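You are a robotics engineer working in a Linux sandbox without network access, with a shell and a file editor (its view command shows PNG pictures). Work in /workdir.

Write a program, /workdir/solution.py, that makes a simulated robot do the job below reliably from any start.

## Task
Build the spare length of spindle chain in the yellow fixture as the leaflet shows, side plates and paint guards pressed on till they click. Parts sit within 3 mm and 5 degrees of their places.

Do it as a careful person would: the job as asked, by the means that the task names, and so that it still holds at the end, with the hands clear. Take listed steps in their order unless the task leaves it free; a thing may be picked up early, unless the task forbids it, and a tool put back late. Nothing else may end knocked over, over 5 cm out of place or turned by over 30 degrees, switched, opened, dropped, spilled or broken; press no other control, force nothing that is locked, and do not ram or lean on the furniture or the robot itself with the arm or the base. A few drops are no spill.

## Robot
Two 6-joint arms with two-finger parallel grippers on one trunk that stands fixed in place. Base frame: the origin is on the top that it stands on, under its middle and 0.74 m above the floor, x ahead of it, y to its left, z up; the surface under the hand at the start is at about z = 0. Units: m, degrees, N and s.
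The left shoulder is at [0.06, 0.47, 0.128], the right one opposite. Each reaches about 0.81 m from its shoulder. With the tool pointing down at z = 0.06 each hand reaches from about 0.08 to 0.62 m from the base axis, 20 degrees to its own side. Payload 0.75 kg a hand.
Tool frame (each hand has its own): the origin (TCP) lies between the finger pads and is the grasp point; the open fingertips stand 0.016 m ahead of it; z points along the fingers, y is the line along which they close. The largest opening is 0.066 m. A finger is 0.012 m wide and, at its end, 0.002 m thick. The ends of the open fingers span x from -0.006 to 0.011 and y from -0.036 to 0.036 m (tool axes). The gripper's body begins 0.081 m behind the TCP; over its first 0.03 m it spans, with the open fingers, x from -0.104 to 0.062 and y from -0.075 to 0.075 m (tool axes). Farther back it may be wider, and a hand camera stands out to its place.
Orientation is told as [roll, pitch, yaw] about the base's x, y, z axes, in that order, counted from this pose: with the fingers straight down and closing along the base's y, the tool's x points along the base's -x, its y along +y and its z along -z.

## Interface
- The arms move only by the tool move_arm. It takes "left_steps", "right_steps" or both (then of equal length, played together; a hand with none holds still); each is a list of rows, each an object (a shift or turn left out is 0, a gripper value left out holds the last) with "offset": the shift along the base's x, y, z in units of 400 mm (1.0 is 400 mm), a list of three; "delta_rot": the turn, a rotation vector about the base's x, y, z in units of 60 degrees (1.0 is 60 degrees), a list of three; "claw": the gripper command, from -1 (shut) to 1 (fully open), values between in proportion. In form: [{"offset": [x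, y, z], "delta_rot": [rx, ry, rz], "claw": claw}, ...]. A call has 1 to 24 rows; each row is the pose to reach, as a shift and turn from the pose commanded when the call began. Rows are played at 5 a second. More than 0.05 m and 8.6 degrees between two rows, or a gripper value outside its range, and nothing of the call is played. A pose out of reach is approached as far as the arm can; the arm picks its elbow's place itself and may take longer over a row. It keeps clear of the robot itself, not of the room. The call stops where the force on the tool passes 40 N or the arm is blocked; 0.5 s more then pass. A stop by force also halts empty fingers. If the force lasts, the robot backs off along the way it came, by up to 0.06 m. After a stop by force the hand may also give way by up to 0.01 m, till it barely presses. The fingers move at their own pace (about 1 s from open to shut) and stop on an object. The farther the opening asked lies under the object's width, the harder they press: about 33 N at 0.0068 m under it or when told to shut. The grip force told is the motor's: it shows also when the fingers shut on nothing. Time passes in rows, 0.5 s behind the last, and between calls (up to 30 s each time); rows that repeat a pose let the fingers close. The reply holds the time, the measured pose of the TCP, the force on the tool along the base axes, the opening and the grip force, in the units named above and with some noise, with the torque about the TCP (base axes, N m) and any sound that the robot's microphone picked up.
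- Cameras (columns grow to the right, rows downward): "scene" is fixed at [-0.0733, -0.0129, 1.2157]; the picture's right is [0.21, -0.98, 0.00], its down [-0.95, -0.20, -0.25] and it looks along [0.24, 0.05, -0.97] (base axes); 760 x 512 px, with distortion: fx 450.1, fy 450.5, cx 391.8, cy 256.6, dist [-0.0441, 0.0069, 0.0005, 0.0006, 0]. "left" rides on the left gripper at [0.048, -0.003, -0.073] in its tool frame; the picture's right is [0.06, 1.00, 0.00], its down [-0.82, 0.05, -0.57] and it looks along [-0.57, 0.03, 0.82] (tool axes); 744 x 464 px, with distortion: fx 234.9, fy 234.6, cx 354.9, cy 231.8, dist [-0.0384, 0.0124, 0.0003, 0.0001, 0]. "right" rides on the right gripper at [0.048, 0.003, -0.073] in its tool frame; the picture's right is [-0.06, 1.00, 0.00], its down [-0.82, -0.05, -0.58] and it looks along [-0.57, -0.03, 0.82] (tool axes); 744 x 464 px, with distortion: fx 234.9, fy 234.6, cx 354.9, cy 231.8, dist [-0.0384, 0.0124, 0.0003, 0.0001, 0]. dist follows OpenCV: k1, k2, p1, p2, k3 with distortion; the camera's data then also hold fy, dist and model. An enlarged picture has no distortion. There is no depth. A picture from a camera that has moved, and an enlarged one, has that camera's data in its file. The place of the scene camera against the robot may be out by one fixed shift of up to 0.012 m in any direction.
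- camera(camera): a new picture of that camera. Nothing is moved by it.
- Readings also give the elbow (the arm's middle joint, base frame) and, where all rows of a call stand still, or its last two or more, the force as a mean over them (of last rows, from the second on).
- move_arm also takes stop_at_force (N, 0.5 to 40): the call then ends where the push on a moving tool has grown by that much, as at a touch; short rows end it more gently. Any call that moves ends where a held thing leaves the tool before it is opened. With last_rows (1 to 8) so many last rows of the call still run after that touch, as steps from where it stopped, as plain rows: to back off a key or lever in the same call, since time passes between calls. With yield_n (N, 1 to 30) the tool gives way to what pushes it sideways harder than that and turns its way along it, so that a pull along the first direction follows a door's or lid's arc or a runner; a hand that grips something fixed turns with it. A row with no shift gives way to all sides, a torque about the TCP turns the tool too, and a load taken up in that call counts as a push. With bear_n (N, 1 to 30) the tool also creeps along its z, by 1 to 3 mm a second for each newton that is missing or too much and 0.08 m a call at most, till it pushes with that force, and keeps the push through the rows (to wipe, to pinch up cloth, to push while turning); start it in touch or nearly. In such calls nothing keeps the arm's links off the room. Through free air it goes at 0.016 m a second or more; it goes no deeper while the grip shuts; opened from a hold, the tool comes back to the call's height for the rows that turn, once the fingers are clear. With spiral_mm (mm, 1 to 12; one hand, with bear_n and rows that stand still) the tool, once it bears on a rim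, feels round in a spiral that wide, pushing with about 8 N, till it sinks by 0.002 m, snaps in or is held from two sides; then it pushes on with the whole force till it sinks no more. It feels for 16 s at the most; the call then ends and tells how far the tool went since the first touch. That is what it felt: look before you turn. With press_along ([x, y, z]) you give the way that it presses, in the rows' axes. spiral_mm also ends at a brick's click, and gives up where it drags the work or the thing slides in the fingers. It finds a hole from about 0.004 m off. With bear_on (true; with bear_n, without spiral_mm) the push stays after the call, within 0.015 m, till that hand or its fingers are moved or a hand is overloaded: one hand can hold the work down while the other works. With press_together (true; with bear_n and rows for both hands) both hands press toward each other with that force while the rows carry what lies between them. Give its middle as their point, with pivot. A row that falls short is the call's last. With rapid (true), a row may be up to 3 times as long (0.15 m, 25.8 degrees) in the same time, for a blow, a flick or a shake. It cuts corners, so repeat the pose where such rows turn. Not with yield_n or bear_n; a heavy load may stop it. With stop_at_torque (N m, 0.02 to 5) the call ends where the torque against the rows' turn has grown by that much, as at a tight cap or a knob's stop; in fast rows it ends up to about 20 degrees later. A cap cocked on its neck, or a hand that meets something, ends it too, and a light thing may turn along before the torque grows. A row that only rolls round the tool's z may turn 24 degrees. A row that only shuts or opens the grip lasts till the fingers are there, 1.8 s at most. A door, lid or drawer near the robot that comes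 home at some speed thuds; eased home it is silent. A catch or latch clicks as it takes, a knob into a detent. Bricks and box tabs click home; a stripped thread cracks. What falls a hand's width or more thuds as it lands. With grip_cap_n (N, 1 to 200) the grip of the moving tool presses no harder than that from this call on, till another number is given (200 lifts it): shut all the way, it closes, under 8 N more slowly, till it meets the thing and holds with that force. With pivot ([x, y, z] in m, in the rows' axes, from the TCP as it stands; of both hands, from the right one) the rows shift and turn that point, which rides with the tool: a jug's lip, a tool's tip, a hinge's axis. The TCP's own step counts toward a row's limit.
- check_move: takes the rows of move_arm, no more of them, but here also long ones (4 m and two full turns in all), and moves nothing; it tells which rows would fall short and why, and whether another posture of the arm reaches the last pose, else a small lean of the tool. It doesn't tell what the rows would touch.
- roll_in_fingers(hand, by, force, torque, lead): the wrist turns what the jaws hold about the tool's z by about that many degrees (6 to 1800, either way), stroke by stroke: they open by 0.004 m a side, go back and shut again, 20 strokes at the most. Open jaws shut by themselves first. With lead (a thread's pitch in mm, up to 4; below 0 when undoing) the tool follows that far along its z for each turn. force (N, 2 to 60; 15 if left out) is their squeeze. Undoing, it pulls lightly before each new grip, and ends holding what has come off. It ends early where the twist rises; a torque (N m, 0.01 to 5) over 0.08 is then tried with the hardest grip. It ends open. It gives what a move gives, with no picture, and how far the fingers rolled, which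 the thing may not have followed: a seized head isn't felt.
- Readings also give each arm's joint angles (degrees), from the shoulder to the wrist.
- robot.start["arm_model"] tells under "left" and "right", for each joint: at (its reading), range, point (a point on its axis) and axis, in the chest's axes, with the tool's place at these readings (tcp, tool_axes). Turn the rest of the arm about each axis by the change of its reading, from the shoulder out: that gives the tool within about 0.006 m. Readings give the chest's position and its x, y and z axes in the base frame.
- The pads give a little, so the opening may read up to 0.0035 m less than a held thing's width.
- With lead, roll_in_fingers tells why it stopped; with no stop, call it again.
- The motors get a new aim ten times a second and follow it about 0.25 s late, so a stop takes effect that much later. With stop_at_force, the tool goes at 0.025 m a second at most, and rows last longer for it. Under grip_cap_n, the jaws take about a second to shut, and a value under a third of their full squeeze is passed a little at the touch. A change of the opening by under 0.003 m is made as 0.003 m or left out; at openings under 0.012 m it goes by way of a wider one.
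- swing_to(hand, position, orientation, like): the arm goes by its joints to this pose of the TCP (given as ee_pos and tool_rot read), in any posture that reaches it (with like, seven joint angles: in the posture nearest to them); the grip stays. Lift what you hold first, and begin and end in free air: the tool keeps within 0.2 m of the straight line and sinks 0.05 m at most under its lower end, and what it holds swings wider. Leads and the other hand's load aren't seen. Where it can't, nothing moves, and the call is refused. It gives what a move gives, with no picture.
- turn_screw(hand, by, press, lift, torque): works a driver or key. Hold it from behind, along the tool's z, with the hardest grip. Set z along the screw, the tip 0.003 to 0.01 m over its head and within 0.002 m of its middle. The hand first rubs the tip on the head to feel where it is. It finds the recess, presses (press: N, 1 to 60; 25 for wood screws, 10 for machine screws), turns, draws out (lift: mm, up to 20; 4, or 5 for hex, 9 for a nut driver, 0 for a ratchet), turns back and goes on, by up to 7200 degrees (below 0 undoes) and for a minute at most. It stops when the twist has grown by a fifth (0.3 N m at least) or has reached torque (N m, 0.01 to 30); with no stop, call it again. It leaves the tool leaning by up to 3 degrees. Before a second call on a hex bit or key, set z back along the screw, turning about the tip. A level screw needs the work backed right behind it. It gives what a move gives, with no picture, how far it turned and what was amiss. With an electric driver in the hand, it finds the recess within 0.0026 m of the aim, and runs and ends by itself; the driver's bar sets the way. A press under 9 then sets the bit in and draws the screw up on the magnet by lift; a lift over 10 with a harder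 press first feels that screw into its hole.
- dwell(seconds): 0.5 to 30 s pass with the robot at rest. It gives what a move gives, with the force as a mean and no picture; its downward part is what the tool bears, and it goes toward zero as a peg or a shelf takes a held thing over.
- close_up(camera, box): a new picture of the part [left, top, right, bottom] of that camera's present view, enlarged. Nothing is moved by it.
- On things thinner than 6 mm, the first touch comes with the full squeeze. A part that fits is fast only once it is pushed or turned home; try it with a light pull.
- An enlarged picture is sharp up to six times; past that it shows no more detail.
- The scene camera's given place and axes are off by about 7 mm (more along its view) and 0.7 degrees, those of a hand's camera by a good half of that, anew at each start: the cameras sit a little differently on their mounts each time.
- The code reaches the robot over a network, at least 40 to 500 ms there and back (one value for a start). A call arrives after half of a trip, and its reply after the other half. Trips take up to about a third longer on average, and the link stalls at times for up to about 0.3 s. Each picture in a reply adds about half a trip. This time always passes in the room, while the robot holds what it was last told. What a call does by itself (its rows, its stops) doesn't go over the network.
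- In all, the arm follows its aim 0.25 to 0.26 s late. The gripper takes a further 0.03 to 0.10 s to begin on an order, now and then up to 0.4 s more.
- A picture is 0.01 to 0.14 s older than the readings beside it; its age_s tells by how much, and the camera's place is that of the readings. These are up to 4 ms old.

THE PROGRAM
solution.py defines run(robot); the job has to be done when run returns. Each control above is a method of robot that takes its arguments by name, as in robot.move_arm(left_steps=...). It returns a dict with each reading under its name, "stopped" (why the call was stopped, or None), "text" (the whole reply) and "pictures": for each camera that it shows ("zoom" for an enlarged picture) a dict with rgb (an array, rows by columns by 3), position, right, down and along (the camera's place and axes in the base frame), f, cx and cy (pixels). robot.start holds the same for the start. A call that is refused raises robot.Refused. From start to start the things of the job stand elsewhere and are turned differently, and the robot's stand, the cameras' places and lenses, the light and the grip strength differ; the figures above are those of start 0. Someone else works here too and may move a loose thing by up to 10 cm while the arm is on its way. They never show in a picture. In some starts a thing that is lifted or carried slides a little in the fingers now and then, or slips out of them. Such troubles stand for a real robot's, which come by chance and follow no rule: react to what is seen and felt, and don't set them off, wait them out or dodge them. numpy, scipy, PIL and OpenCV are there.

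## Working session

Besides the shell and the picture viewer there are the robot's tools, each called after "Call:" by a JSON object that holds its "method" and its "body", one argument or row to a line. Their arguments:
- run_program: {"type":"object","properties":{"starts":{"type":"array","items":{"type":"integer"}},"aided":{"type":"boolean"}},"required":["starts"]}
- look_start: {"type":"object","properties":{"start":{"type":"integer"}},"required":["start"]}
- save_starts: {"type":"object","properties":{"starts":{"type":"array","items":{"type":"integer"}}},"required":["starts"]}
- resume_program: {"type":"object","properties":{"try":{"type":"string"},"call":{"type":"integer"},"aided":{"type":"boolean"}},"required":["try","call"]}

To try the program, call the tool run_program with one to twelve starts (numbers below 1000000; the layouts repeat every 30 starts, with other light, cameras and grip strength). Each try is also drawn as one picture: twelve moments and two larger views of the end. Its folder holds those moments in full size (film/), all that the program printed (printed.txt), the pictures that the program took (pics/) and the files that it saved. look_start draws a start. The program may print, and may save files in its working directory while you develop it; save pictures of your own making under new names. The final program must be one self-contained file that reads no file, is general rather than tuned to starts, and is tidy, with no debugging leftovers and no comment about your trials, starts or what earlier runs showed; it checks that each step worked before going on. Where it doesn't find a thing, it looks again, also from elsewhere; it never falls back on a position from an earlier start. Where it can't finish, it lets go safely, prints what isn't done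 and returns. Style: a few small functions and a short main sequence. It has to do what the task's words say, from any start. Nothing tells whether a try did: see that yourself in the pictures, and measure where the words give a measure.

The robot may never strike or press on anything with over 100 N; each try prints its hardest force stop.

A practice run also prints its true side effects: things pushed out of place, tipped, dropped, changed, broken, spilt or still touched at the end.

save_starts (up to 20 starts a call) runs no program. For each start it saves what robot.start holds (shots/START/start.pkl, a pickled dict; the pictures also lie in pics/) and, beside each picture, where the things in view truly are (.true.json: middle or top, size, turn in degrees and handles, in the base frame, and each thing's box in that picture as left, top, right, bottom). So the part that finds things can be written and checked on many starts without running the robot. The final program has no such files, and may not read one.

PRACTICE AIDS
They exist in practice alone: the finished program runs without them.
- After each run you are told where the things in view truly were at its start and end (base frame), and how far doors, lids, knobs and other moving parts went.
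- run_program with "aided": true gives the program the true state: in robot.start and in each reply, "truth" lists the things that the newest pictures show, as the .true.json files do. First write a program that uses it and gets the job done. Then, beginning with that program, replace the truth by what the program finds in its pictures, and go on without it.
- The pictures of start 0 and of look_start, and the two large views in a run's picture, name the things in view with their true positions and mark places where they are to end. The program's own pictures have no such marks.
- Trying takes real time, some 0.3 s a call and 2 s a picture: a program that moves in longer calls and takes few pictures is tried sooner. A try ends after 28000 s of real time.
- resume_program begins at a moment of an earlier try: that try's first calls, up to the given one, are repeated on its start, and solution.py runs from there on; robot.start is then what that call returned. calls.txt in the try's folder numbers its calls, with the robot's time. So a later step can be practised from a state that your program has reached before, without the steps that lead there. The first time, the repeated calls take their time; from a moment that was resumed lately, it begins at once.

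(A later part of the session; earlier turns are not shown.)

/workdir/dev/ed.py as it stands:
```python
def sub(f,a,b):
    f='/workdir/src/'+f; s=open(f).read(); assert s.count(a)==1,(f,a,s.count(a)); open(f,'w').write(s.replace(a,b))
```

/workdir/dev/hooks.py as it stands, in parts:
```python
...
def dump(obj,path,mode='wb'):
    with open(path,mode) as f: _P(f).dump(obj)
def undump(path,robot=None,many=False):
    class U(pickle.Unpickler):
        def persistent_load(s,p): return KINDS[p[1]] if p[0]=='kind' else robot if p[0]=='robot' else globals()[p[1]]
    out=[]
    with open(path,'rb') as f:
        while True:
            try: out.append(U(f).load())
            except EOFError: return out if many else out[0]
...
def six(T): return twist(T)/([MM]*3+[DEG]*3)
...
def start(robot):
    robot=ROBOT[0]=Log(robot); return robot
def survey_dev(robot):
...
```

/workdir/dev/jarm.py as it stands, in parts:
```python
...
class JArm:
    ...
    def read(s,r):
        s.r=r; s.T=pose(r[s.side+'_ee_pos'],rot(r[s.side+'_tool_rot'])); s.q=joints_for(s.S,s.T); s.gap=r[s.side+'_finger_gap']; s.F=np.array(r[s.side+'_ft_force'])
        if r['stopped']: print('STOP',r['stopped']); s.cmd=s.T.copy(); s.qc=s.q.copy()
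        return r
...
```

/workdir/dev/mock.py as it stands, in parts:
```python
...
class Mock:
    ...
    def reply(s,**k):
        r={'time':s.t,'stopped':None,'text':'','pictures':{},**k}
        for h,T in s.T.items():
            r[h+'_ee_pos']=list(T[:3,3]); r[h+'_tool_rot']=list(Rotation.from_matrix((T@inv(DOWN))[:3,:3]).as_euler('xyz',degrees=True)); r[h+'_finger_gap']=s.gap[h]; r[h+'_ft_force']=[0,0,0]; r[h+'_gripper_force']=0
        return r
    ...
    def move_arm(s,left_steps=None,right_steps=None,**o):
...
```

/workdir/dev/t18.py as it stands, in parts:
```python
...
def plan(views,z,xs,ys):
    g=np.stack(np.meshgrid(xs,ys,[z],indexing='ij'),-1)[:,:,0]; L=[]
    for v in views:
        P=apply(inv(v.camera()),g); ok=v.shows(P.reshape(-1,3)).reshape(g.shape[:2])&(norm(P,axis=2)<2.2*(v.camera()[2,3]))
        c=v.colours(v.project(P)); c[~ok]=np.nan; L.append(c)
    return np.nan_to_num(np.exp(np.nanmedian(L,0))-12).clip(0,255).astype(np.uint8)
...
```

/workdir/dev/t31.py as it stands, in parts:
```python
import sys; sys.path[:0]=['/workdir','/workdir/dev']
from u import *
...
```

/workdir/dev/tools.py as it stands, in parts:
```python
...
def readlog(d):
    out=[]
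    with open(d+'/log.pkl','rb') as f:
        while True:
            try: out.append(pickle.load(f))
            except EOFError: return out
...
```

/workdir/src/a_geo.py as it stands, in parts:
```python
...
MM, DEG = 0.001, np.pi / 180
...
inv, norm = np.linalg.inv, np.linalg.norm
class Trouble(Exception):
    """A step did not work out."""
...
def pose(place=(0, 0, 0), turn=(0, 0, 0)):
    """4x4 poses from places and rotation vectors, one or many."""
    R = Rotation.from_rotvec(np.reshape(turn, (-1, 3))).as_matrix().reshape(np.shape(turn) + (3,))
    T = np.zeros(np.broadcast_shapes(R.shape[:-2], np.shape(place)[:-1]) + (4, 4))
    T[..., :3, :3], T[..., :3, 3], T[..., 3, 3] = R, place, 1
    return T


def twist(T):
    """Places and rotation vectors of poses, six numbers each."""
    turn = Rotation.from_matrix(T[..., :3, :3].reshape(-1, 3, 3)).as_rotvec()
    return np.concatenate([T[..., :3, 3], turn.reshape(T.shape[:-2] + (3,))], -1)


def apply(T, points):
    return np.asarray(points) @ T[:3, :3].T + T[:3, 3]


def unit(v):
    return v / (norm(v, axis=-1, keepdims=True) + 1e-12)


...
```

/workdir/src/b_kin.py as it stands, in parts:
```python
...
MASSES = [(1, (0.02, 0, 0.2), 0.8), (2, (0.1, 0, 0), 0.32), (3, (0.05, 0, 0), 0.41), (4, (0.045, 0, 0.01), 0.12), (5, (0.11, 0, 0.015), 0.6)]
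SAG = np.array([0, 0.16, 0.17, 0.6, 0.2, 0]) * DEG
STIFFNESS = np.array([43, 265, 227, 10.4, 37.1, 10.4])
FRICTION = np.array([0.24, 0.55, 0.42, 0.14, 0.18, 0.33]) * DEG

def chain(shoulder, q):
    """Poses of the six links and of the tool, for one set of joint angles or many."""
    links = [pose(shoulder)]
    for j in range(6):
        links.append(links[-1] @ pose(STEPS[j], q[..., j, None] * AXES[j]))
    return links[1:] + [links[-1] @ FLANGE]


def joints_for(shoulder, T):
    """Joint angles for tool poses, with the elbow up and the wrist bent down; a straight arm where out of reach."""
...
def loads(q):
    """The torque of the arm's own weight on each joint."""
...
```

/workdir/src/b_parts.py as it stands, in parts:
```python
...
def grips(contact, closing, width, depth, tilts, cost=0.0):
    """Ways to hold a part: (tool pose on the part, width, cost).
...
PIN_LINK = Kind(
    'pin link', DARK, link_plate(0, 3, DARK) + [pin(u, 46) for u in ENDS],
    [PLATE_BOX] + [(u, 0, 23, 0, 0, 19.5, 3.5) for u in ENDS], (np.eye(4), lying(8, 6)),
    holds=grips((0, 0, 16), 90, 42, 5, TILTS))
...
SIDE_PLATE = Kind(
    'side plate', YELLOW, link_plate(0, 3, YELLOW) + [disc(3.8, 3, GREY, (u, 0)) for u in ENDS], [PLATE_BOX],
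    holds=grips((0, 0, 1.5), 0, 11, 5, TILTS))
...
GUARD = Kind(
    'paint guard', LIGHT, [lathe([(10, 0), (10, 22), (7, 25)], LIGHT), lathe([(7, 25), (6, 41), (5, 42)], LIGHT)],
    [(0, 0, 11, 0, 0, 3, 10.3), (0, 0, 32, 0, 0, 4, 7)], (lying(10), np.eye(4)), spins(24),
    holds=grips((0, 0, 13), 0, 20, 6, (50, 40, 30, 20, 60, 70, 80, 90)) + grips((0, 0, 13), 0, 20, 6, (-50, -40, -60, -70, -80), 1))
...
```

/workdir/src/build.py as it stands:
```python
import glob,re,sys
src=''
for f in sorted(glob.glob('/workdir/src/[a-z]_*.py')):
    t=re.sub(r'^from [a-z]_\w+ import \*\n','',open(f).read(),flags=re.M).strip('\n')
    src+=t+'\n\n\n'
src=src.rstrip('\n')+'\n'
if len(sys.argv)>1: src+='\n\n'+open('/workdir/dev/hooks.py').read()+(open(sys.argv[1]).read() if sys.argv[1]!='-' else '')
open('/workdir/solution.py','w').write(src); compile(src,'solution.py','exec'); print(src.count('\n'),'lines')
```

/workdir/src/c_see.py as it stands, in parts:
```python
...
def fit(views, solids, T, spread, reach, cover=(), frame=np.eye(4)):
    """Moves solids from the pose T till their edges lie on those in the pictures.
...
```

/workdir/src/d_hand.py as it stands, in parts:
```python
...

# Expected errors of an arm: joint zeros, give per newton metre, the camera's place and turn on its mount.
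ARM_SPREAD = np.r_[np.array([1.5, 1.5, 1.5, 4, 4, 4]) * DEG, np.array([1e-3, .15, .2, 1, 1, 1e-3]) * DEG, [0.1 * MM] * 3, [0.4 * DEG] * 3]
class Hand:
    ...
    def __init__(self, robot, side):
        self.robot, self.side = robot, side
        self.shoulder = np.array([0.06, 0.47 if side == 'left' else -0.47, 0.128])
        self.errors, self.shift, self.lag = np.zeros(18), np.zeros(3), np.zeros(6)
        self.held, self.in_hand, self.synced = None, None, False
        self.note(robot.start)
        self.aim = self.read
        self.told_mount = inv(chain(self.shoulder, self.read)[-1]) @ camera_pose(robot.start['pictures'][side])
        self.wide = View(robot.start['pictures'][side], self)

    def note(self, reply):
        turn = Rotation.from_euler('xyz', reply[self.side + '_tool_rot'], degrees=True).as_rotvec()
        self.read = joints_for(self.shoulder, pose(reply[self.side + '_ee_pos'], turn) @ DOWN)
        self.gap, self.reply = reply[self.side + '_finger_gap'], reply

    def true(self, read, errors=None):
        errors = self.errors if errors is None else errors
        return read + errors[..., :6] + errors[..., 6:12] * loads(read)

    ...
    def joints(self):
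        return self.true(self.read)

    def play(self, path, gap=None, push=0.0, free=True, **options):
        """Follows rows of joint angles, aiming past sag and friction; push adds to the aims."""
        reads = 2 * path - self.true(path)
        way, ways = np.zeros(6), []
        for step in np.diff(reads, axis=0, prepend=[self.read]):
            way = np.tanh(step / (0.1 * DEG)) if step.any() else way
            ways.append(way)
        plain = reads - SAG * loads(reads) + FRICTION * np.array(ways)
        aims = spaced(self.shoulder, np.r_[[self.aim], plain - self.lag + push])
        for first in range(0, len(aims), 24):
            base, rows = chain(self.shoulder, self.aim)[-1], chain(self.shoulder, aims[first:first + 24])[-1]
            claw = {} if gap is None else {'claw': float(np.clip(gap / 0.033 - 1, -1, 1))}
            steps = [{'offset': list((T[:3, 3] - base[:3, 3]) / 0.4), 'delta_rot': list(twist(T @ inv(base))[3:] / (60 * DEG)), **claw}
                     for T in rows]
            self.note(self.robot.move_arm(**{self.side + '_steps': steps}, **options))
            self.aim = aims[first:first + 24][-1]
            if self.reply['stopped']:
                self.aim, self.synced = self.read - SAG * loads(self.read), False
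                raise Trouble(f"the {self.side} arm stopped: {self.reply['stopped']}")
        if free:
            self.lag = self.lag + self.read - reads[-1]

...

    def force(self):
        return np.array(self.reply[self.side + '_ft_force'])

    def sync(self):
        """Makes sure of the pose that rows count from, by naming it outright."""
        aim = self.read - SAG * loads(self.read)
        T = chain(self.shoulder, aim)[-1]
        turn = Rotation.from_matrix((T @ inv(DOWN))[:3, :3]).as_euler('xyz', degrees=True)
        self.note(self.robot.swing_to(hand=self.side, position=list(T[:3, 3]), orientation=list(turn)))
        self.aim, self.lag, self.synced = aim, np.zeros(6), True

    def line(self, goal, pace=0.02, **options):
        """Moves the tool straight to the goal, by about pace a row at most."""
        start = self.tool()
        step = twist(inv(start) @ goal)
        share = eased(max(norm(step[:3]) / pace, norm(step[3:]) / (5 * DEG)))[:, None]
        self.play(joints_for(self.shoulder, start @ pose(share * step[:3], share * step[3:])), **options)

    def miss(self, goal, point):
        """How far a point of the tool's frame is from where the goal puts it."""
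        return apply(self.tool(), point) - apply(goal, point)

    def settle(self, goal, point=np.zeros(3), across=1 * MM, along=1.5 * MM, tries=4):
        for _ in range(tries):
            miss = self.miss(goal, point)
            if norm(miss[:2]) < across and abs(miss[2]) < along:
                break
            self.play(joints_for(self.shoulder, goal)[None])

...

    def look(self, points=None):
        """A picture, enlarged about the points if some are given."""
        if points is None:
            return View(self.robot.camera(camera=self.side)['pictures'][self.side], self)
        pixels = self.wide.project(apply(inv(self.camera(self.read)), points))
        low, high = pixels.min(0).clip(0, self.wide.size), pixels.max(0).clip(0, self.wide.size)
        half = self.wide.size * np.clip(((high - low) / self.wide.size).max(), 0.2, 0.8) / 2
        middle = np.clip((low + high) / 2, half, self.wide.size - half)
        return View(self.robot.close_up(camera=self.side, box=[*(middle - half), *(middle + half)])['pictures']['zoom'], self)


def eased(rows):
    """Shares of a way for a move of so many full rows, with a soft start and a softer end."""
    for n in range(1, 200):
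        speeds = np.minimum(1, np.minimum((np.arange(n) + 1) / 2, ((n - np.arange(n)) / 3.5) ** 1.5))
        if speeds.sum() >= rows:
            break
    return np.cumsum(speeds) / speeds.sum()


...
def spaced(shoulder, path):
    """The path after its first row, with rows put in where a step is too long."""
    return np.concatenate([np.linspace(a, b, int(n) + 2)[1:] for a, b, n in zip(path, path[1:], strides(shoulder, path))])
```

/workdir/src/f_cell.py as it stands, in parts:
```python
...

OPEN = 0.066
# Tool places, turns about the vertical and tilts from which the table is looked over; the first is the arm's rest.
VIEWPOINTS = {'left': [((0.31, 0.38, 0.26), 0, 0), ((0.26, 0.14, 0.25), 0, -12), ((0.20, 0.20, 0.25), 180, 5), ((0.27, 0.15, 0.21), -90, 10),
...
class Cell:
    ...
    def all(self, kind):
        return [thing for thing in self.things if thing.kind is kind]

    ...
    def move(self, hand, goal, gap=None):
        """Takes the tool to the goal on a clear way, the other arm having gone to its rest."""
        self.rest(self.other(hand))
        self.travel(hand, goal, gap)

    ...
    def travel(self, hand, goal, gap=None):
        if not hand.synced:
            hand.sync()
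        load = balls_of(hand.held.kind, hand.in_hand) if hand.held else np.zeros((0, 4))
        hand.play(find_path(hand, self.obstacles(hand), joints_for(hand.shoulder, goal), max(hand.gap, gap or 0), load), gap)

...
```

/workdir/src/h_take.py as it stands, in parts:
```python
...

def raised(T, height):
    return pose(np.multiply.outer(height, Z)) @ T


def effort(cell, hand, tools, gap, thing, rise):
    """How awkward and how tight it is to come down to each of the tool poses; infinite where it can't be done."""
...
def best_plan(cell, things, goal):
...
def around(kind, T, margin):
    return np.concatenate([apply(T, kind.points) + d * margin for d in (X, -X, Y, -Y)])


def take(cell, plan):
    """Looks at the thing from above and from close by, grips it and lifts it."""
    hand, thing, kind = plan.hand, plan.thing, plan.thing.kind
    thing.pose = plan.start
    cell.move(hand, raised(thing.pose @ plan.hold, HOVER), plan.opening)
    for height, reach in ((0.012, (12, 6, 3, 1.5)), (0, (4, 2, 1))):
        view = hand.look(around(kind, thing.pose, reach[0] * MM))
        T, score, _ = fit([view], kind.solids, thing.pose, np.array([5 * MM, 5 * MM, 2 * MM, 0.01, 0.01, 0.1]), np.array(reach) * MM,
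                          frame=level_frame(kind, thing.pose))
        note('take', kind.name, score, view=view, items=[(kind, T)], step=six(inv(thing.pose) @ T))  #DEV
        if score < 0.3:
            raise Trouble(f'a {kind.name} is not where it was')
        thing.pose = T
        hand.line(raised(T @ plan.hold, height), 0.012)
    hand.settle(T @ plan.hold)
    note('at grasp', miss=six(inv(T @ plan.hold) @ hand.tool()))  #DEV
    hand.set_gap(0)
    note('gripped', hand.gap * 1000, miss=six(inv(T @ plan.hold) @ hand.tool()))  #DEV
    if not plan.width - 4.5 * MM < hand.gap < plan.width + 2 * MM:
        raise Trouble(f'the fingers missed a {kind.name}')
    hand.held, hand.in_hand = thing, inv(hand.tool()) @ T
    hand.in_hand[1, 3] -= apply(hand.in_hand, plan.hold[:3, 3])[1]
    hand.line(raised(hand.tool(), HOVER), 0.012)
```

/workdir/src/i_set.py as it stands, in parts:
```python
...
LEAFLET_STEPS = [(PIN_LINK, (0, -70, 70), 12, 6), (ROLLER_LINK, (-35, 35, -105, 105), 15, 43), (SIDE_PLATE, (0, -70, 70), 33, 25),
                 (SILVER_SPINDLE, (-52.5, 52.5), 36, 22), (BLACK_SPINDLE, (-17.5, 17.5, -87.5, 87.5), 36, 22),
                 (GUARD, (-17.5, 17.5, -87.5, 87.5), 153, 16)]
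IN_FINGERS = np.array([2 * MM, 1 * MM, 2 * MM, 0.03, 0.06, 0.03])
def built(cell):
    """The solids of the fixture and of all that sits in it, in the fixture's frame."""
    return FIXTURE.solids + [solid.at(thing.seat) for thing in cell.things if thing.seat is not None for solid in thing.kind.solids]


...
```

```bash
cd /workdir
cat > /tmp/p.py <<'E'
import sys; sys.path.insert(0,'/workdir/dev')
from ed import sub
sub('b_kin.py',"SAG = np.array([0, 0.16, 0.17, 0.6, 0.2, 0]) * DEG\nSTIFFNESS = np.array([43, 265, 227, 10.4, 37.1, 10.4])\nFRICTION = np.array([0.24, 0.55, 0.42, 0.14, 0.18, 0.33]) * DEG",
"# How far each joint sags per newton metre, and how far friction holds it back, unloaded and per newton metre.\nSAG = np.array([0, 0.175, 0.16, 0.55, 0.17, 0]) * DEG\nFRICTION, GEARING = np.array([(0.26, 0.3, 0.44, 0.11, 0.15, 0.32), (0, 0.06, 0, 0, 0, 0)]) * DEG")
s=open('/workdir/src/d_hand.py').read()
a=s.index("    def play("); b=s.index("    def force(")
s=s[:a]+'''    def play(self, path, gap=None, **options):
        """Follows rows of joint angles, aiming past sag and friction."""
        reads, ways = path + path - self.true(path), [np.zeros(6)]
        reads += path - self.true(reads)
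        for step in np.diff(reads, axis=0, prepend=[self.read]):
            ways.append((ways[-1] + step / (0.05 * DEG)).clip(-1, 1))
        aims = reads - SAG * loads(reads) + (FRICTION + GEARING * abs(loads(reads))) * ways[1:] - self.lag
        if self.aim is None:
            self.sync()
        aims = spaced(self.shoulder, np.r_[[self.aim], aims])
        for first in range(0, len(aims), 24):
            base, rows = chain(self.shoulder, self.aim)[-1], chain(self.shoulder, aims[first:first + 24])[-1]
            self.send([{'offset': list((T[:3, 3] - base[:3, 3]) / 0.4), 'delta_rot': list(twist(T @ inv(base))[3:] / (60 * DEG)), **claw(gap)}
                       for T in rows], **options)
            self.aim = aims[first:first + 24][-1]
            if self.reply['stopped']:
                self.aim = None
                raise Trouble(f"the {self.side} arm stopped: {self.reply['stopped']}")

    def send(self, rows, **options):
        self.note(self.robot.move_arm(**{self.side + '_steps': rows}, **options))

    def bear(self, force, rows, **options):
        """Presses straight down."""
        self.send([{}] * rows, bear_n=force, press_along=[0, 0, -1], **options)
        self.aim = None

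'''+s[b:]
a=s.index("    def settle("); b=s.index("    def look(")
s=s[:a]+'''    def settle(self, goal, point=np.zeros(3), within=1 * MM):
        """Comes down on the goal, the same way each time, till a point of the tool's frame is near enough."""
        q = joints_for(self.shoulder, goal)
        back = joints_for(self.shoulder, raised(goal, 8 * MM)) - q
        back = np.copysign(np.maximum(abs(back), 0.35 * DEG), back)
        for _ in range(5):
            self.play(q + np.outer([1, 1, 1, 0.6, 0.3, 0.1, 0, 0, 0], back))
            note('  settle', miss=self.miss(goal, point) * 1000, q=(self.joints() - q) / DEG * 10)  #DEV
            if norm(self.miss(goal, point) * (1, 1, 0.4)) < within:
                break
            self.lag = self.lag + 0.85 * (self.joints() - q)

    def set_gap(self, gap):
        """Opens or shuts the fingers while the arm stands."""
        self.send([claw(gap)])

'''+s[b:]
s=s.replace("self.aim, self.lag, self.synced = aim, np.zeros(6), True","self.aim = aim")
s=s.replace("self.held, self.in_hand, self.synced = None, None, False","self.held, self.in_hand, self.aim = None, None, None").replace("        self.aim = self.read\n","")
s=s.replace("def eased(rows):","def claw(gap):\n    return {} if gap is None else {'claw': float(np.clip(2 * gap / OPEN - 1, -1, 1))}\n\n\ndef eased(rows):")
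s=s.replace("# Expected errors of an arm","OPEN = 0.066\n# Expected errors of an arm")
open('/workdir/src/d_hand.py','w').write(s)
sub('f_cell.py',"OPEN = 0.066\n","")
sub('f_cell.py',"        if not hand.synced:\n            hand.sync()\n","        hand.lag = np.zeros(6)\n")
sub('h_take.py',"def raised(T, height):\n    return pose(np.multiply.outer(height, Z)) @ T\n\n\n","")
sub('a_geo.py',"def unit(v):","def raised(T, height):\n    return pose(np.multiply.outer(height, Z)) @ T\n\n\ndef unit(v):")
sub('h_take.py',"    hand.settle(T @ plan.hold)\n","")
E
python3 /tmp/p.py; grep -n "sound\|click" -r runs/01*/printed.txt | head -3; python3 - <<'E'
import sys; sys.path[:0]=['/workdir','/workdir/dev']
from u import *
import glob
for d in glob.glob('/workdir/runs/010_*')+glob.glob('/workdir/runs/014_*'):
    for l in readlog(d):
        t=l[3].get('text','')
        for x in t.split('\n'):
            if 'sound' in x or 'thud' in x or 'click' in x: print(d,l[0],x,[k for k in l[3] if not k.startswith(('left','right'))])
print([k for k in l[3]])
E
```

```text
['stopped', 'text', 'time', 'left_ee_pos', 'left_tool_rot', 'left_ft_force', 'left_ft_torque', 'left_finger_gap', 'left_gripper_force', 'left_joint angles', 'left_elbow', 'right_ee_pos', 'right_tool_rot', 'right_ft_force', 'right_ft_torque', 'right_finger_gap', 'right_gripper_force', 'right_joint angles', 'right_elbow', "right joints allow a turn about the tool's z of", 'chest position', 'chest axes', 'pictures']
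```

View /workdir/runs/014_start12/o0048.jpg

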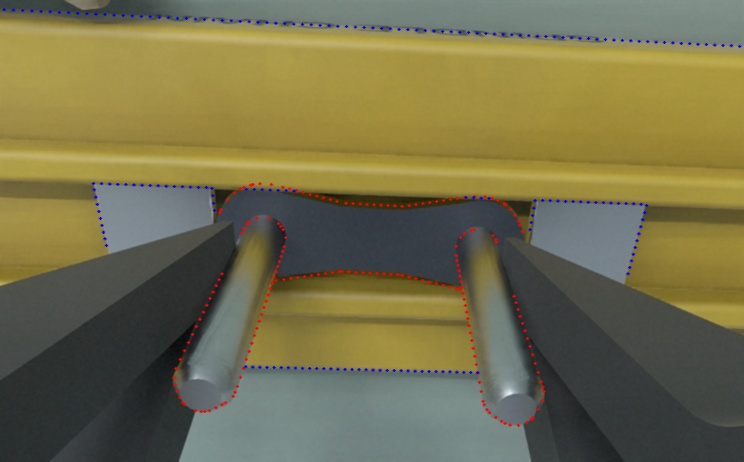

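```bash
cd /workdir && cat > dev/x6.py <<'E'
def extra(hand): return [l for l in hand.reply['text'].split('\n') if not l.startswith(('left_','right_','chest','time','left joints','right joints'))]
def measure(cell, hand, fixture, seat, reach):
    kind, tool, solids = hand.held.kind, hand.tool(), built(cell)
    part = tool @ hand.in_hand
    near = np.array([(-50, -32, 0), (50, 32, 0), (-50, 32, 0), (50, -32, 0)]) * MM * (0.4 if kind is GUARD else 1)
    view = hand.look(np.r_[around(kind, part, 6 * MM), apply(fixture @ seat, near)])
    part, held, _ = fit([view], kind.solids, part, IN_FINGERS, reach, [(solids, fixture)], inv(hand.in_hand))
    seen, score, _ = fit([view], solids, fixture, [2 * MM] * 3 + [0.01] * 3, reach, [(kind.solids, part)], seat)
    note('measure', held, score, view=view, items=[(kind, part), (solids, seen)], part=six(inv(tool) @ part @ inv(hand.in_hand)), fix=six(inv(fixture @ seat) @ seen @ seat), off=six(inv(seen @ seat) @ part))
    hand.in_hand = inv(tool) @ part
    return seen
def set_in(cell,plan,entry,k):
    hand,kind=plan.hand,plan.thing.kind
    fixture=cell.fixture.pose; seat=inv(fixture)@plan.goal
    def goal(h): return raised(fixture@seat,h)@inv(hand.in_hand)
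    def off(): return six(inv(fixture@seat)@hand.tool()@hand.in_hand)
    def height(): return off()[2]*MM
    cell.move(hand,goal(max(entry+.016,.045)))
    fixture=measure(cell,hand,fixture,seat,np.array([6,3,1.5])*MM)
    for attempt in range(5):
        hand.line(goal(entry+.006),.008)
        fixture=measure(cell,hand,fixture,seat,np.array([3,1.5,1])*MM)
        hand.settle(goal(entry+.0025),hand.in_hand[:3,3],.5*MM); note('above',off=off())
        hand.line(raised(hand.tool(),entry-.007-height()),.003); note('entered',off=off(),F=hand.force())
        if height()>entry-.0035-.001*(kind is PIN_LINK):
            fixture=measure(cell,hand,fixture,seat,np.array([3,1.5,1])*MM)
            hand.bear(5,3,spiral_mm=2.5); note('SPIRAL',off=off(),F=hand.force(),txt=extra(hand))
        if height()<entry-.003 and kind is not PIN_LINK:
            hand.line(raised(hand.tool(),-.003-height()),.006); note('down',off=off(),F=hand.force(),txt=extra(hand))
        fixture=measure(cell,hand,fixture,seat,np.array([3,1.5,1])*MM)
        if height()<(.002 if kind not in (SIDE_PLATE,GUARD) else entry-.006): break
        note('RETRY'); hand.line(raised(hand.tool(),entry+.008-height()),.006)
    else: raise Trouble('not in')
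    if kind in (SIDE_PLATE,GUARD) and k%2==0:
        for F in (8,14,20,26,30):
            try: hand.bear(F,8)
            except Trouble as e: note(e)
            note('bear',F,off=off(),F=hand.force(),txt=extra(hand))
            if 'click' in hand.reply['text']: break
        fixture=measure(cell,hand,fixture,seat,np.array([3,1.5,1])*MM)
    hand.set_gap(plan.width+8*MM); hand.held=None; note('open',off=off(),txt=extra(hand))
    hand.line(raised(hand.tool(),.06 if kind is not SIDE_PLATE else .035),.012)
    def placed():
        nonlocal fixture
        view=hand.look(around(kind,fixture@seat,.03)); solids=built(cell)
        fixture,score,_=fit([view],solids,fixture,[2*MM]*3+[.01]*3,np.array([4,2,1])*MM,[(kind.solids,fixture@seat)],seat)
        T,sc,_=fit([view],kind.solids,fixture@seat,[2*MM]*3+[.05]*3,np.array([4,2,1])*MM,[(solids,fixture)])
        note('placed',score,sc,view=view,items=[(kind,T),(solids,fixture)],off=six(inv(fixture@seat)@T))
    placed()
    if kind is SIDE_PLATE and k%2:
        hand.set_gap(0); tip=fixture@seat@grips((0,0,3),0,0,0,(0,))[0][0]
        hand.line(raised(tip,.005),.008); note('tip',six(inv(tip)@hand.tool()))
        for F in (8,14,20,26,30):
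            hand.bear(F,8); note('tipbear',F,six(inv(tip)@hand.tool()),F=hand.force(),txt=extra(hand))
            if 'click' in hand.reply['text']: break
        hand.line(raised(hand.tool(),.035),.012); hand.set_gap(.03); placed()
    plan.thing.seat=seat; plan.thing.pose=cell.fixture.pose@seat
RESUME={}
def run(robot):
    robot=start(robot); n=int(os.getcwd().split('start')[-1])
    if robot.start['time']>1:
        d,robot.n=RESUME[n]; cell=undump(f'/workdir/runs/{d}/cell{robot.n}.pkl',robot)
        for h in cell.hands: h.note(robot.start)
    else: cell=survey_dev(robot)
    try:
      for kind,us,z,entry in LEAFLET_STEPS:
        for k,u in enumerate(us):
            if any(x.seat is not None and abs(x.seat[0,3]-u*MM)<2*MM for x in cell.all(kind)): continue
            dump(cell,'cell%d.pkl'%robot.n)
            seat=pose((u*MM,0,z*MM)); free=[x for x in cell.all(kind) if x.seat is None]
            p=best_plan(cell,free,cell.fixture.pose@seat); note('PLAN',kind.name,u,p.hand.side,[h[0] is p.hold for h in kind.holds].index(True),p.cost)
            if p.cost==np.inf: continue
            take(cell,p); set_in(cell,p,entry*MM,k)
    except Trouble as e: print(e); note('TROUBLE',e)
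E
python3 src/build.py dev/x6.py && (for n in 12 1 2 9; do python3 dev/mock.py $n 2>&1 | tail -4 & done; wait); grep -h "PLAN\|TROUBLE" /tmp/mock_start12/notes.txt; nproc
```

```text
1145 lines
no clear way for the left arm
mock 9 seated 18 sim 599s real 223s
mock 12 seated 17 sim 559s real 225s
mock 1 seated 19 sim 632s real 235s
mock 2 seated 18 sim 588s real 236s
28 49s PLAN pin link 0 left 0 0.74
47 76s PLAN pin link -70 left 2 1.19
65 102s PLAN pin link 70 left 0 1.01
84 132s PLAN roller link -35 left 0 0.42
103 158s PLAN roller link 35 left 0 0.34
122 185s PLAN roller link -105 right 2 0.53
143 221s PLAN roller link 105 left 0 0.34
163 252s PLAN side plate 0 right 0 0.88
186 285s PLAN side plate -70 right 0 0.86
216 327s PLAN side plate 70 right 1 1.27
238 356s PLAN silver spindle -52.50 right 0 0.04
257 382s PLAN silver spindle 52.50 right 0 0.07
276 409s PLAN black spindle -17.50 left 0 0.16
296 438s PLAN black spindle 17.50 right 1 0.33
316 467s PLAN black spindle -87.50 right 0 0.05
335 492s PLAN black spindle 87.50 left 3 0.21
355 523s PLAN paint guard -17.50 right 7 4.47
378 559s PLAN paint guard 17.50 left 0 inf
378 559s PLAN paint guard -87.50 left 0 inf
378 559s PLAN paint guard 87.50 left 0 inf
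2
```

Call:
{"method": "run_program", "body": {
  "starts": [1,2,12,9]
}}

```text
start 1: the program crashed; ended at 152 s after 75 calls; force stops 0; side effects: none; picture: runs/016_start1/film.png
truly, at the start (base frame, m): pin link middle [0.17, 0.048, 0.023], turned 111.0 degrees; pin link middle [0.318, 0.362, 0.023], turned -31.0 degrees; pin link middle [0.234, 0.355, 0.023], turned -151.0 degrees; roller link middle [0.346, 0.277, 0.009], turned -34.0 degrees; roller link middle [0.142, 0.147, 0.009], turned -113.0 degrees; roller link middle [0.335, 0.434, 0.009], turned 89.0 degrees; roller link middle [0.38, 0.372, 0.009], turned 62.0 degrees; black spindle middle [0.388, 0.148, 0.077], turned 88.0 degrees; silver spindle middle [0.381, -0.052, 0.089], turned 88.0 degrees; black spindle middle [0.386, 0.098, 0.077], turned 88.0 degrees; black spindle middle [0.384, 0.048, 0.077], turned 88.0 degrees; silver spindle middle [0.379, -0.102, 0.089], turned 88.0 degrees; black spindle middle [0.382, -0.002, 0.077], turned 88.0 degrees; side plate middle [0.181, -0.129, 0.022], turned -82.0 degrees; side plate middle [0.227, -0.122, 0.022], turned -82.0 degrees; side plate middle [0.272, -0.115, 0.022], turned -82.0 degrees
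truly, at the end (base frame, m): pin link middle [0.17, 0.048, 0.023], turned 111.0 degrees; pin link middle [0.258, 0.09, 0.035], turned 89.0 degrees; pin link middle [0.258, 0.019, 0.035], turned 90.0 degrees; roller link middle [0.346, 0.277, 0.009], turned -34.0 degrees; roller link middle [0.142, 0.147, 0.009], turned -113.0 degrees; roller link middle [0.335, 0.434, 0.009], turned 89.0 degrees; roller link middle [0.38, 0.372, 0.009], turned 62.0 degrees; black spindle middle [0.388, 0.148, 0.077], turned 88.0 degrees; silver spindle middle [0.381, -0.052, 0.089], turned 88.0 degrees; black spindle middle [0.386, 0.098, 0.077], turned 88.0 degrees; black spindle middle [0.384, 0.048, 0.077], turned 88.0 degrees; silver spindle middle [0.379, -0.102, 0.089], turned 88.0 degrees; black spindle middle [0.382, -0.002, 0.077], turned 88.0 degrees; side plate middle [0.181, -0.129, 0.022], turned -82.0 degrees; side plate middle [0.227, -0.122, 0.022], turned -82.0 degrees; side plate middle [0.272, -0.115, 0.022], turned -82.0 degrees
Traceback (most recent call last):
  File "solution.py", line 1142, in run
    p=best_plan(cell,free,cell.fixture.pose@seat); note('PLAN',kind.name,u,p.hand.side,[h[0] is p.hold for h in kind.holds].index(True),p.cost)
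  File "solution.py", line 940, in best_plan
    for hold, width, cost in sorted(things[0].kind.holds, key=lambda hold: hold[2]):
                                    ~~~~~~^^^
IndexError: list index out of range

start 2: the program ran to its end; ended at 937 s after 512 calls; force stops 0; side effects: ch guard0 is still touched; picture: runs/016_start2/film.png
truly, at the start (base frame, m): pin link middle [0.337, 0.09, 0.023], turned 30.0 degrees; pin link middle [0.289, 0.205, 0.023], turned -126.0 degrees; pin link middle [0.125, 0.056, 0.023], turned -54.0 degrees; roller link middle [0.399, 0.117, 0.009], turned 95.0 degrees; roller link middle [0.141, -0.015, 0.009], turned -147.0 degrees; roller link middle [0.268, 0.331, 0.009], turned 130.0 degrees; roller link middle [0.089, 0.231, 0.009], turned -146.0 degrees; black spindle middle [0.436, -0.016, 0.077], turned 80.0 degrees; silver spindle middle [0.403, -0.213, 0.089], turned 80.0 degrees; black spindle middle [0.428, -0.065, 0.077], turned 80.0 degrees; black spindle middle [0.42, -0.114, 0.077], turned 80.0 degrees; silver spindle middle [0.395, -0.262, 0.089], turned 80.0 degrees; black spindle middle [0.411, -0.163, 0.077], turned 80.0 degrees; side plate middle [0.182, -0.222, 0.022], turned -97.0 degrees; side plate middle [0.228, -0.228, 0.022], turned -97.0 degrees; side plate middle [0.273, -0.233, 0.022], turned -97.0 degrees
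truly, at the end (base frame, m): pin link middle [0.258, 0.061, 0.035], turned 90.0 degrees; pin link middle [0.259, -0.08, 0.035], turned 90.0 degrees; roller link middle [0.258, 0.025, 0.024], turned 89.0 degrees; roller link middle [0.258, -0.045, 0.024], turned -89.0 degrees; roller link middle [0.258, 0.096, 0.024], turned 91.0 degrees; roller link middle [0.258, -0.115, 0.024], turned 89.0 degrees; black spindle middle [0.258, -0.028, 0.103], turned 105.0 degrees; silver spindle middle [0.258, 0.043, 0.115], turned 45.0 degrees; black spindle middle [0.258, 0.079, 0.103], turned 15.0 degrees; black spindle middle [0.259, -0.098, 0.103], turned 104.0 degrees; silver spindle middle [0.259, -0.062, 0.115], turned 14.0 degrees; black spindle middle [0.258, 0.008, 0.103], turned 105.0 degrees; side plate middle [0.258, 0.061, 0.035], turned -90.0 degrees; side plate middle [0.259, -0.08, 0.035], turned -90.0 degrees; side plate middle [0.258, -0.01, 0.035], turned -89.0 degrees; paint guard middle [0.253, 0.01, 0.191], turned 178.0 degrees
not in

start 12: the program ran to its end; ended at 719 s after 420 calls; force stops 0; side effects: none; picture: runs/016_start12/film.png
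truly, at the start (base frame, m): pin link middle [0.341, 0.071, 0.023], turned -130.0 degrees; pin link middle [0.136, 0.163, 0.023], turned 2.0 degrees; pin link middle [0.185, 0.114, 0.023], turned 50.0 degrees; roller link middle [0.269, 0.234, 0.009], turned 179.0 degrees; roller link middle [0.301, 0.319, 0.009], turned 85.0 degrees; roller link middle [0.297, 0.178, 0.009], turned -47.0 degrees; roller link middle [0.358, -0.007, 0.009], turned 16.0 degrees; black spindle middle [0.425, 0.011, 0.077], turned 91.0 degrees; silver spindle middle [0.43, -0.188, 0.089], turned 91.0 degrees; black spindle middle [0.426, -0.039, 0.077], turned 91.0 degrees; black spindle middle [0.427, -0.088, 0.077], turned 91.0 degrees; silver spindle middle [0.431, -0.238, 0.089], turned 91.0 degrees; black spindle middle [0.428, -0.138, 0.077], turned 91.0 degrees; side plate middle [0.119, -0.224, 0.022], turned -96.0 degrees; side plate middle [0.165, -0.228, 0.022], turned -96.0 degrees; side plate middle [0.211, -0.233, 0.022], turned -96.0 degrees
truly, at the end (base frame, m): pin link middle [0.258, 0.061, 0.035], turned 91.0 degrees; roller link middle [0.258, 0.026, 0.024], turned 90.0 degrees; roller link middle [0.258, 0.096, 0.024], turned 89.0 degrees; roller link middle [0.258, -0.044, 0.024], turned -89.0 degrees; roller link middle [0.259, -0.115, 0.024], turned -91.0 degrees; black spindle middle [0.258, -0.027, 0.103], turned 107.0 degrees; silver spindle middle [0.258, 0.044, 0.115], turned 58.0 degrees; black spindle middle [0.258, 0.079, 0.103], turned 30.0 degrees; black spindle middle [0.258, -0.098, 0.103], turned 120.0 degrees; silver spindle middle [0.259, -0.062, 0.115], turned 28.0 degrees; black spindle middle [0.258, 0.009, 0.103], turned 105.0 degrees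; side plate middle [0.258, 0.061, 0.035], turned -89.0 degrees; side plate middle [0.259, -0.08, 0.035], turned -90.0 degrees; side plate middle [0.258, -0.009, 0.035], turned -90.0 degrees; paint guard middle [0.552, -0.135, 0.01], turned 107.0 degrees; paint guard middle [0.258, -0.027, 0.175], turned 173.0 degrees

start 9: the program ran to its end; ended at 742 s after 404 calls; force stops 0; side effects: ch rod5 is still touched; picture: runs/016_start9/film.png
truly, at the start (base frame, m): pin link middle [0.07, 0.294, 0.023], turned 114.0 degrees; pin link middle [0.354, 0.259, 0.023], turned 10.0 degrees; pin link middle [0.121, 0.197, 0.023], turned 138.0 degrees; roller link middle [0.33, 0.315, 0.009], turned -30.0 degrees; roller link middle [0.363, 0.167, 0.009], turned -105.0 degrees; roller link middle [0.198, 0.387, 0.009], turned -46.0 degrees; roller link middle [0.347, 0.087, 0.009], turned 26.0 degrees; black spindle middle [0.436, 0.135, 0.077], turned 92.0 degrees; silver spindle middle [0.444, -0.064, 0.089], turned 92.0 degrees; black spindle middle [0.438, 0.086, 0.077], turned 92.0 degrees; black spindle middle [0.44, 0.036, 0.077], turned 92.0 degrees; silver spindle middle [0.446, -0.114, 0.089], turned 92.0 degrees; black spindle middle [0.442, -0.014, 0.077], turned 92.0 degrees; side plate middle [0.247, -0.14, 0.022], turned -105.0 degrees; side plate middle [0.292, -0.152, 0.022], turned -105.0 degrees; side plate middle [0.336, -0.163, 0.022], turned -105.0 degrees
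truly, at the end (base frame, m): pin link middle [0.258, 0.161, 0.035], turned -90.0 degrees; pin link middle [0.258, 0.09, 0.035], turned 91.0 degrees; pin link middle [0.258, 0.02, 0.037], turned -89.0 degrees; roller link middle [0.258, 0.125, 0.024], turned -91.0 degrees; roller link middle [0.258, -0.016, 0.027], turned -90.0 degrees; roller link middle [0.258, 0.196, 0.024], turned -89.0 degrees; roller link middle [0.258, 0.054, 0.024], turned 89.0 degrees; black spindle middle [0.259, 0.072, 0.104], turned 122.0 degrees; silver spindle middle [0.259, 0.144, 0.115], turned 61.0 degrees; black spindle middle [0.258, 0.107, 0.104], turned -135.0 degrees; black spindle middle [0.44, 0.036, 0.077], turned 92.0 degrees; silver spindle middle [0.258, 0.042, 0.115], turned 90.0 degrees; black spindle middle [0.259, 0.012, 0.12], turned 134.0 degrees; side plate middle [0.258, 0.161, 0.035], turned 90.0 degrees; side plate middle [0.258, 0.09, 0.036], turned -90.0 degrees; side plate middle [0.258, 0.02, 0.036], turned -90.0 degrees
not in
```

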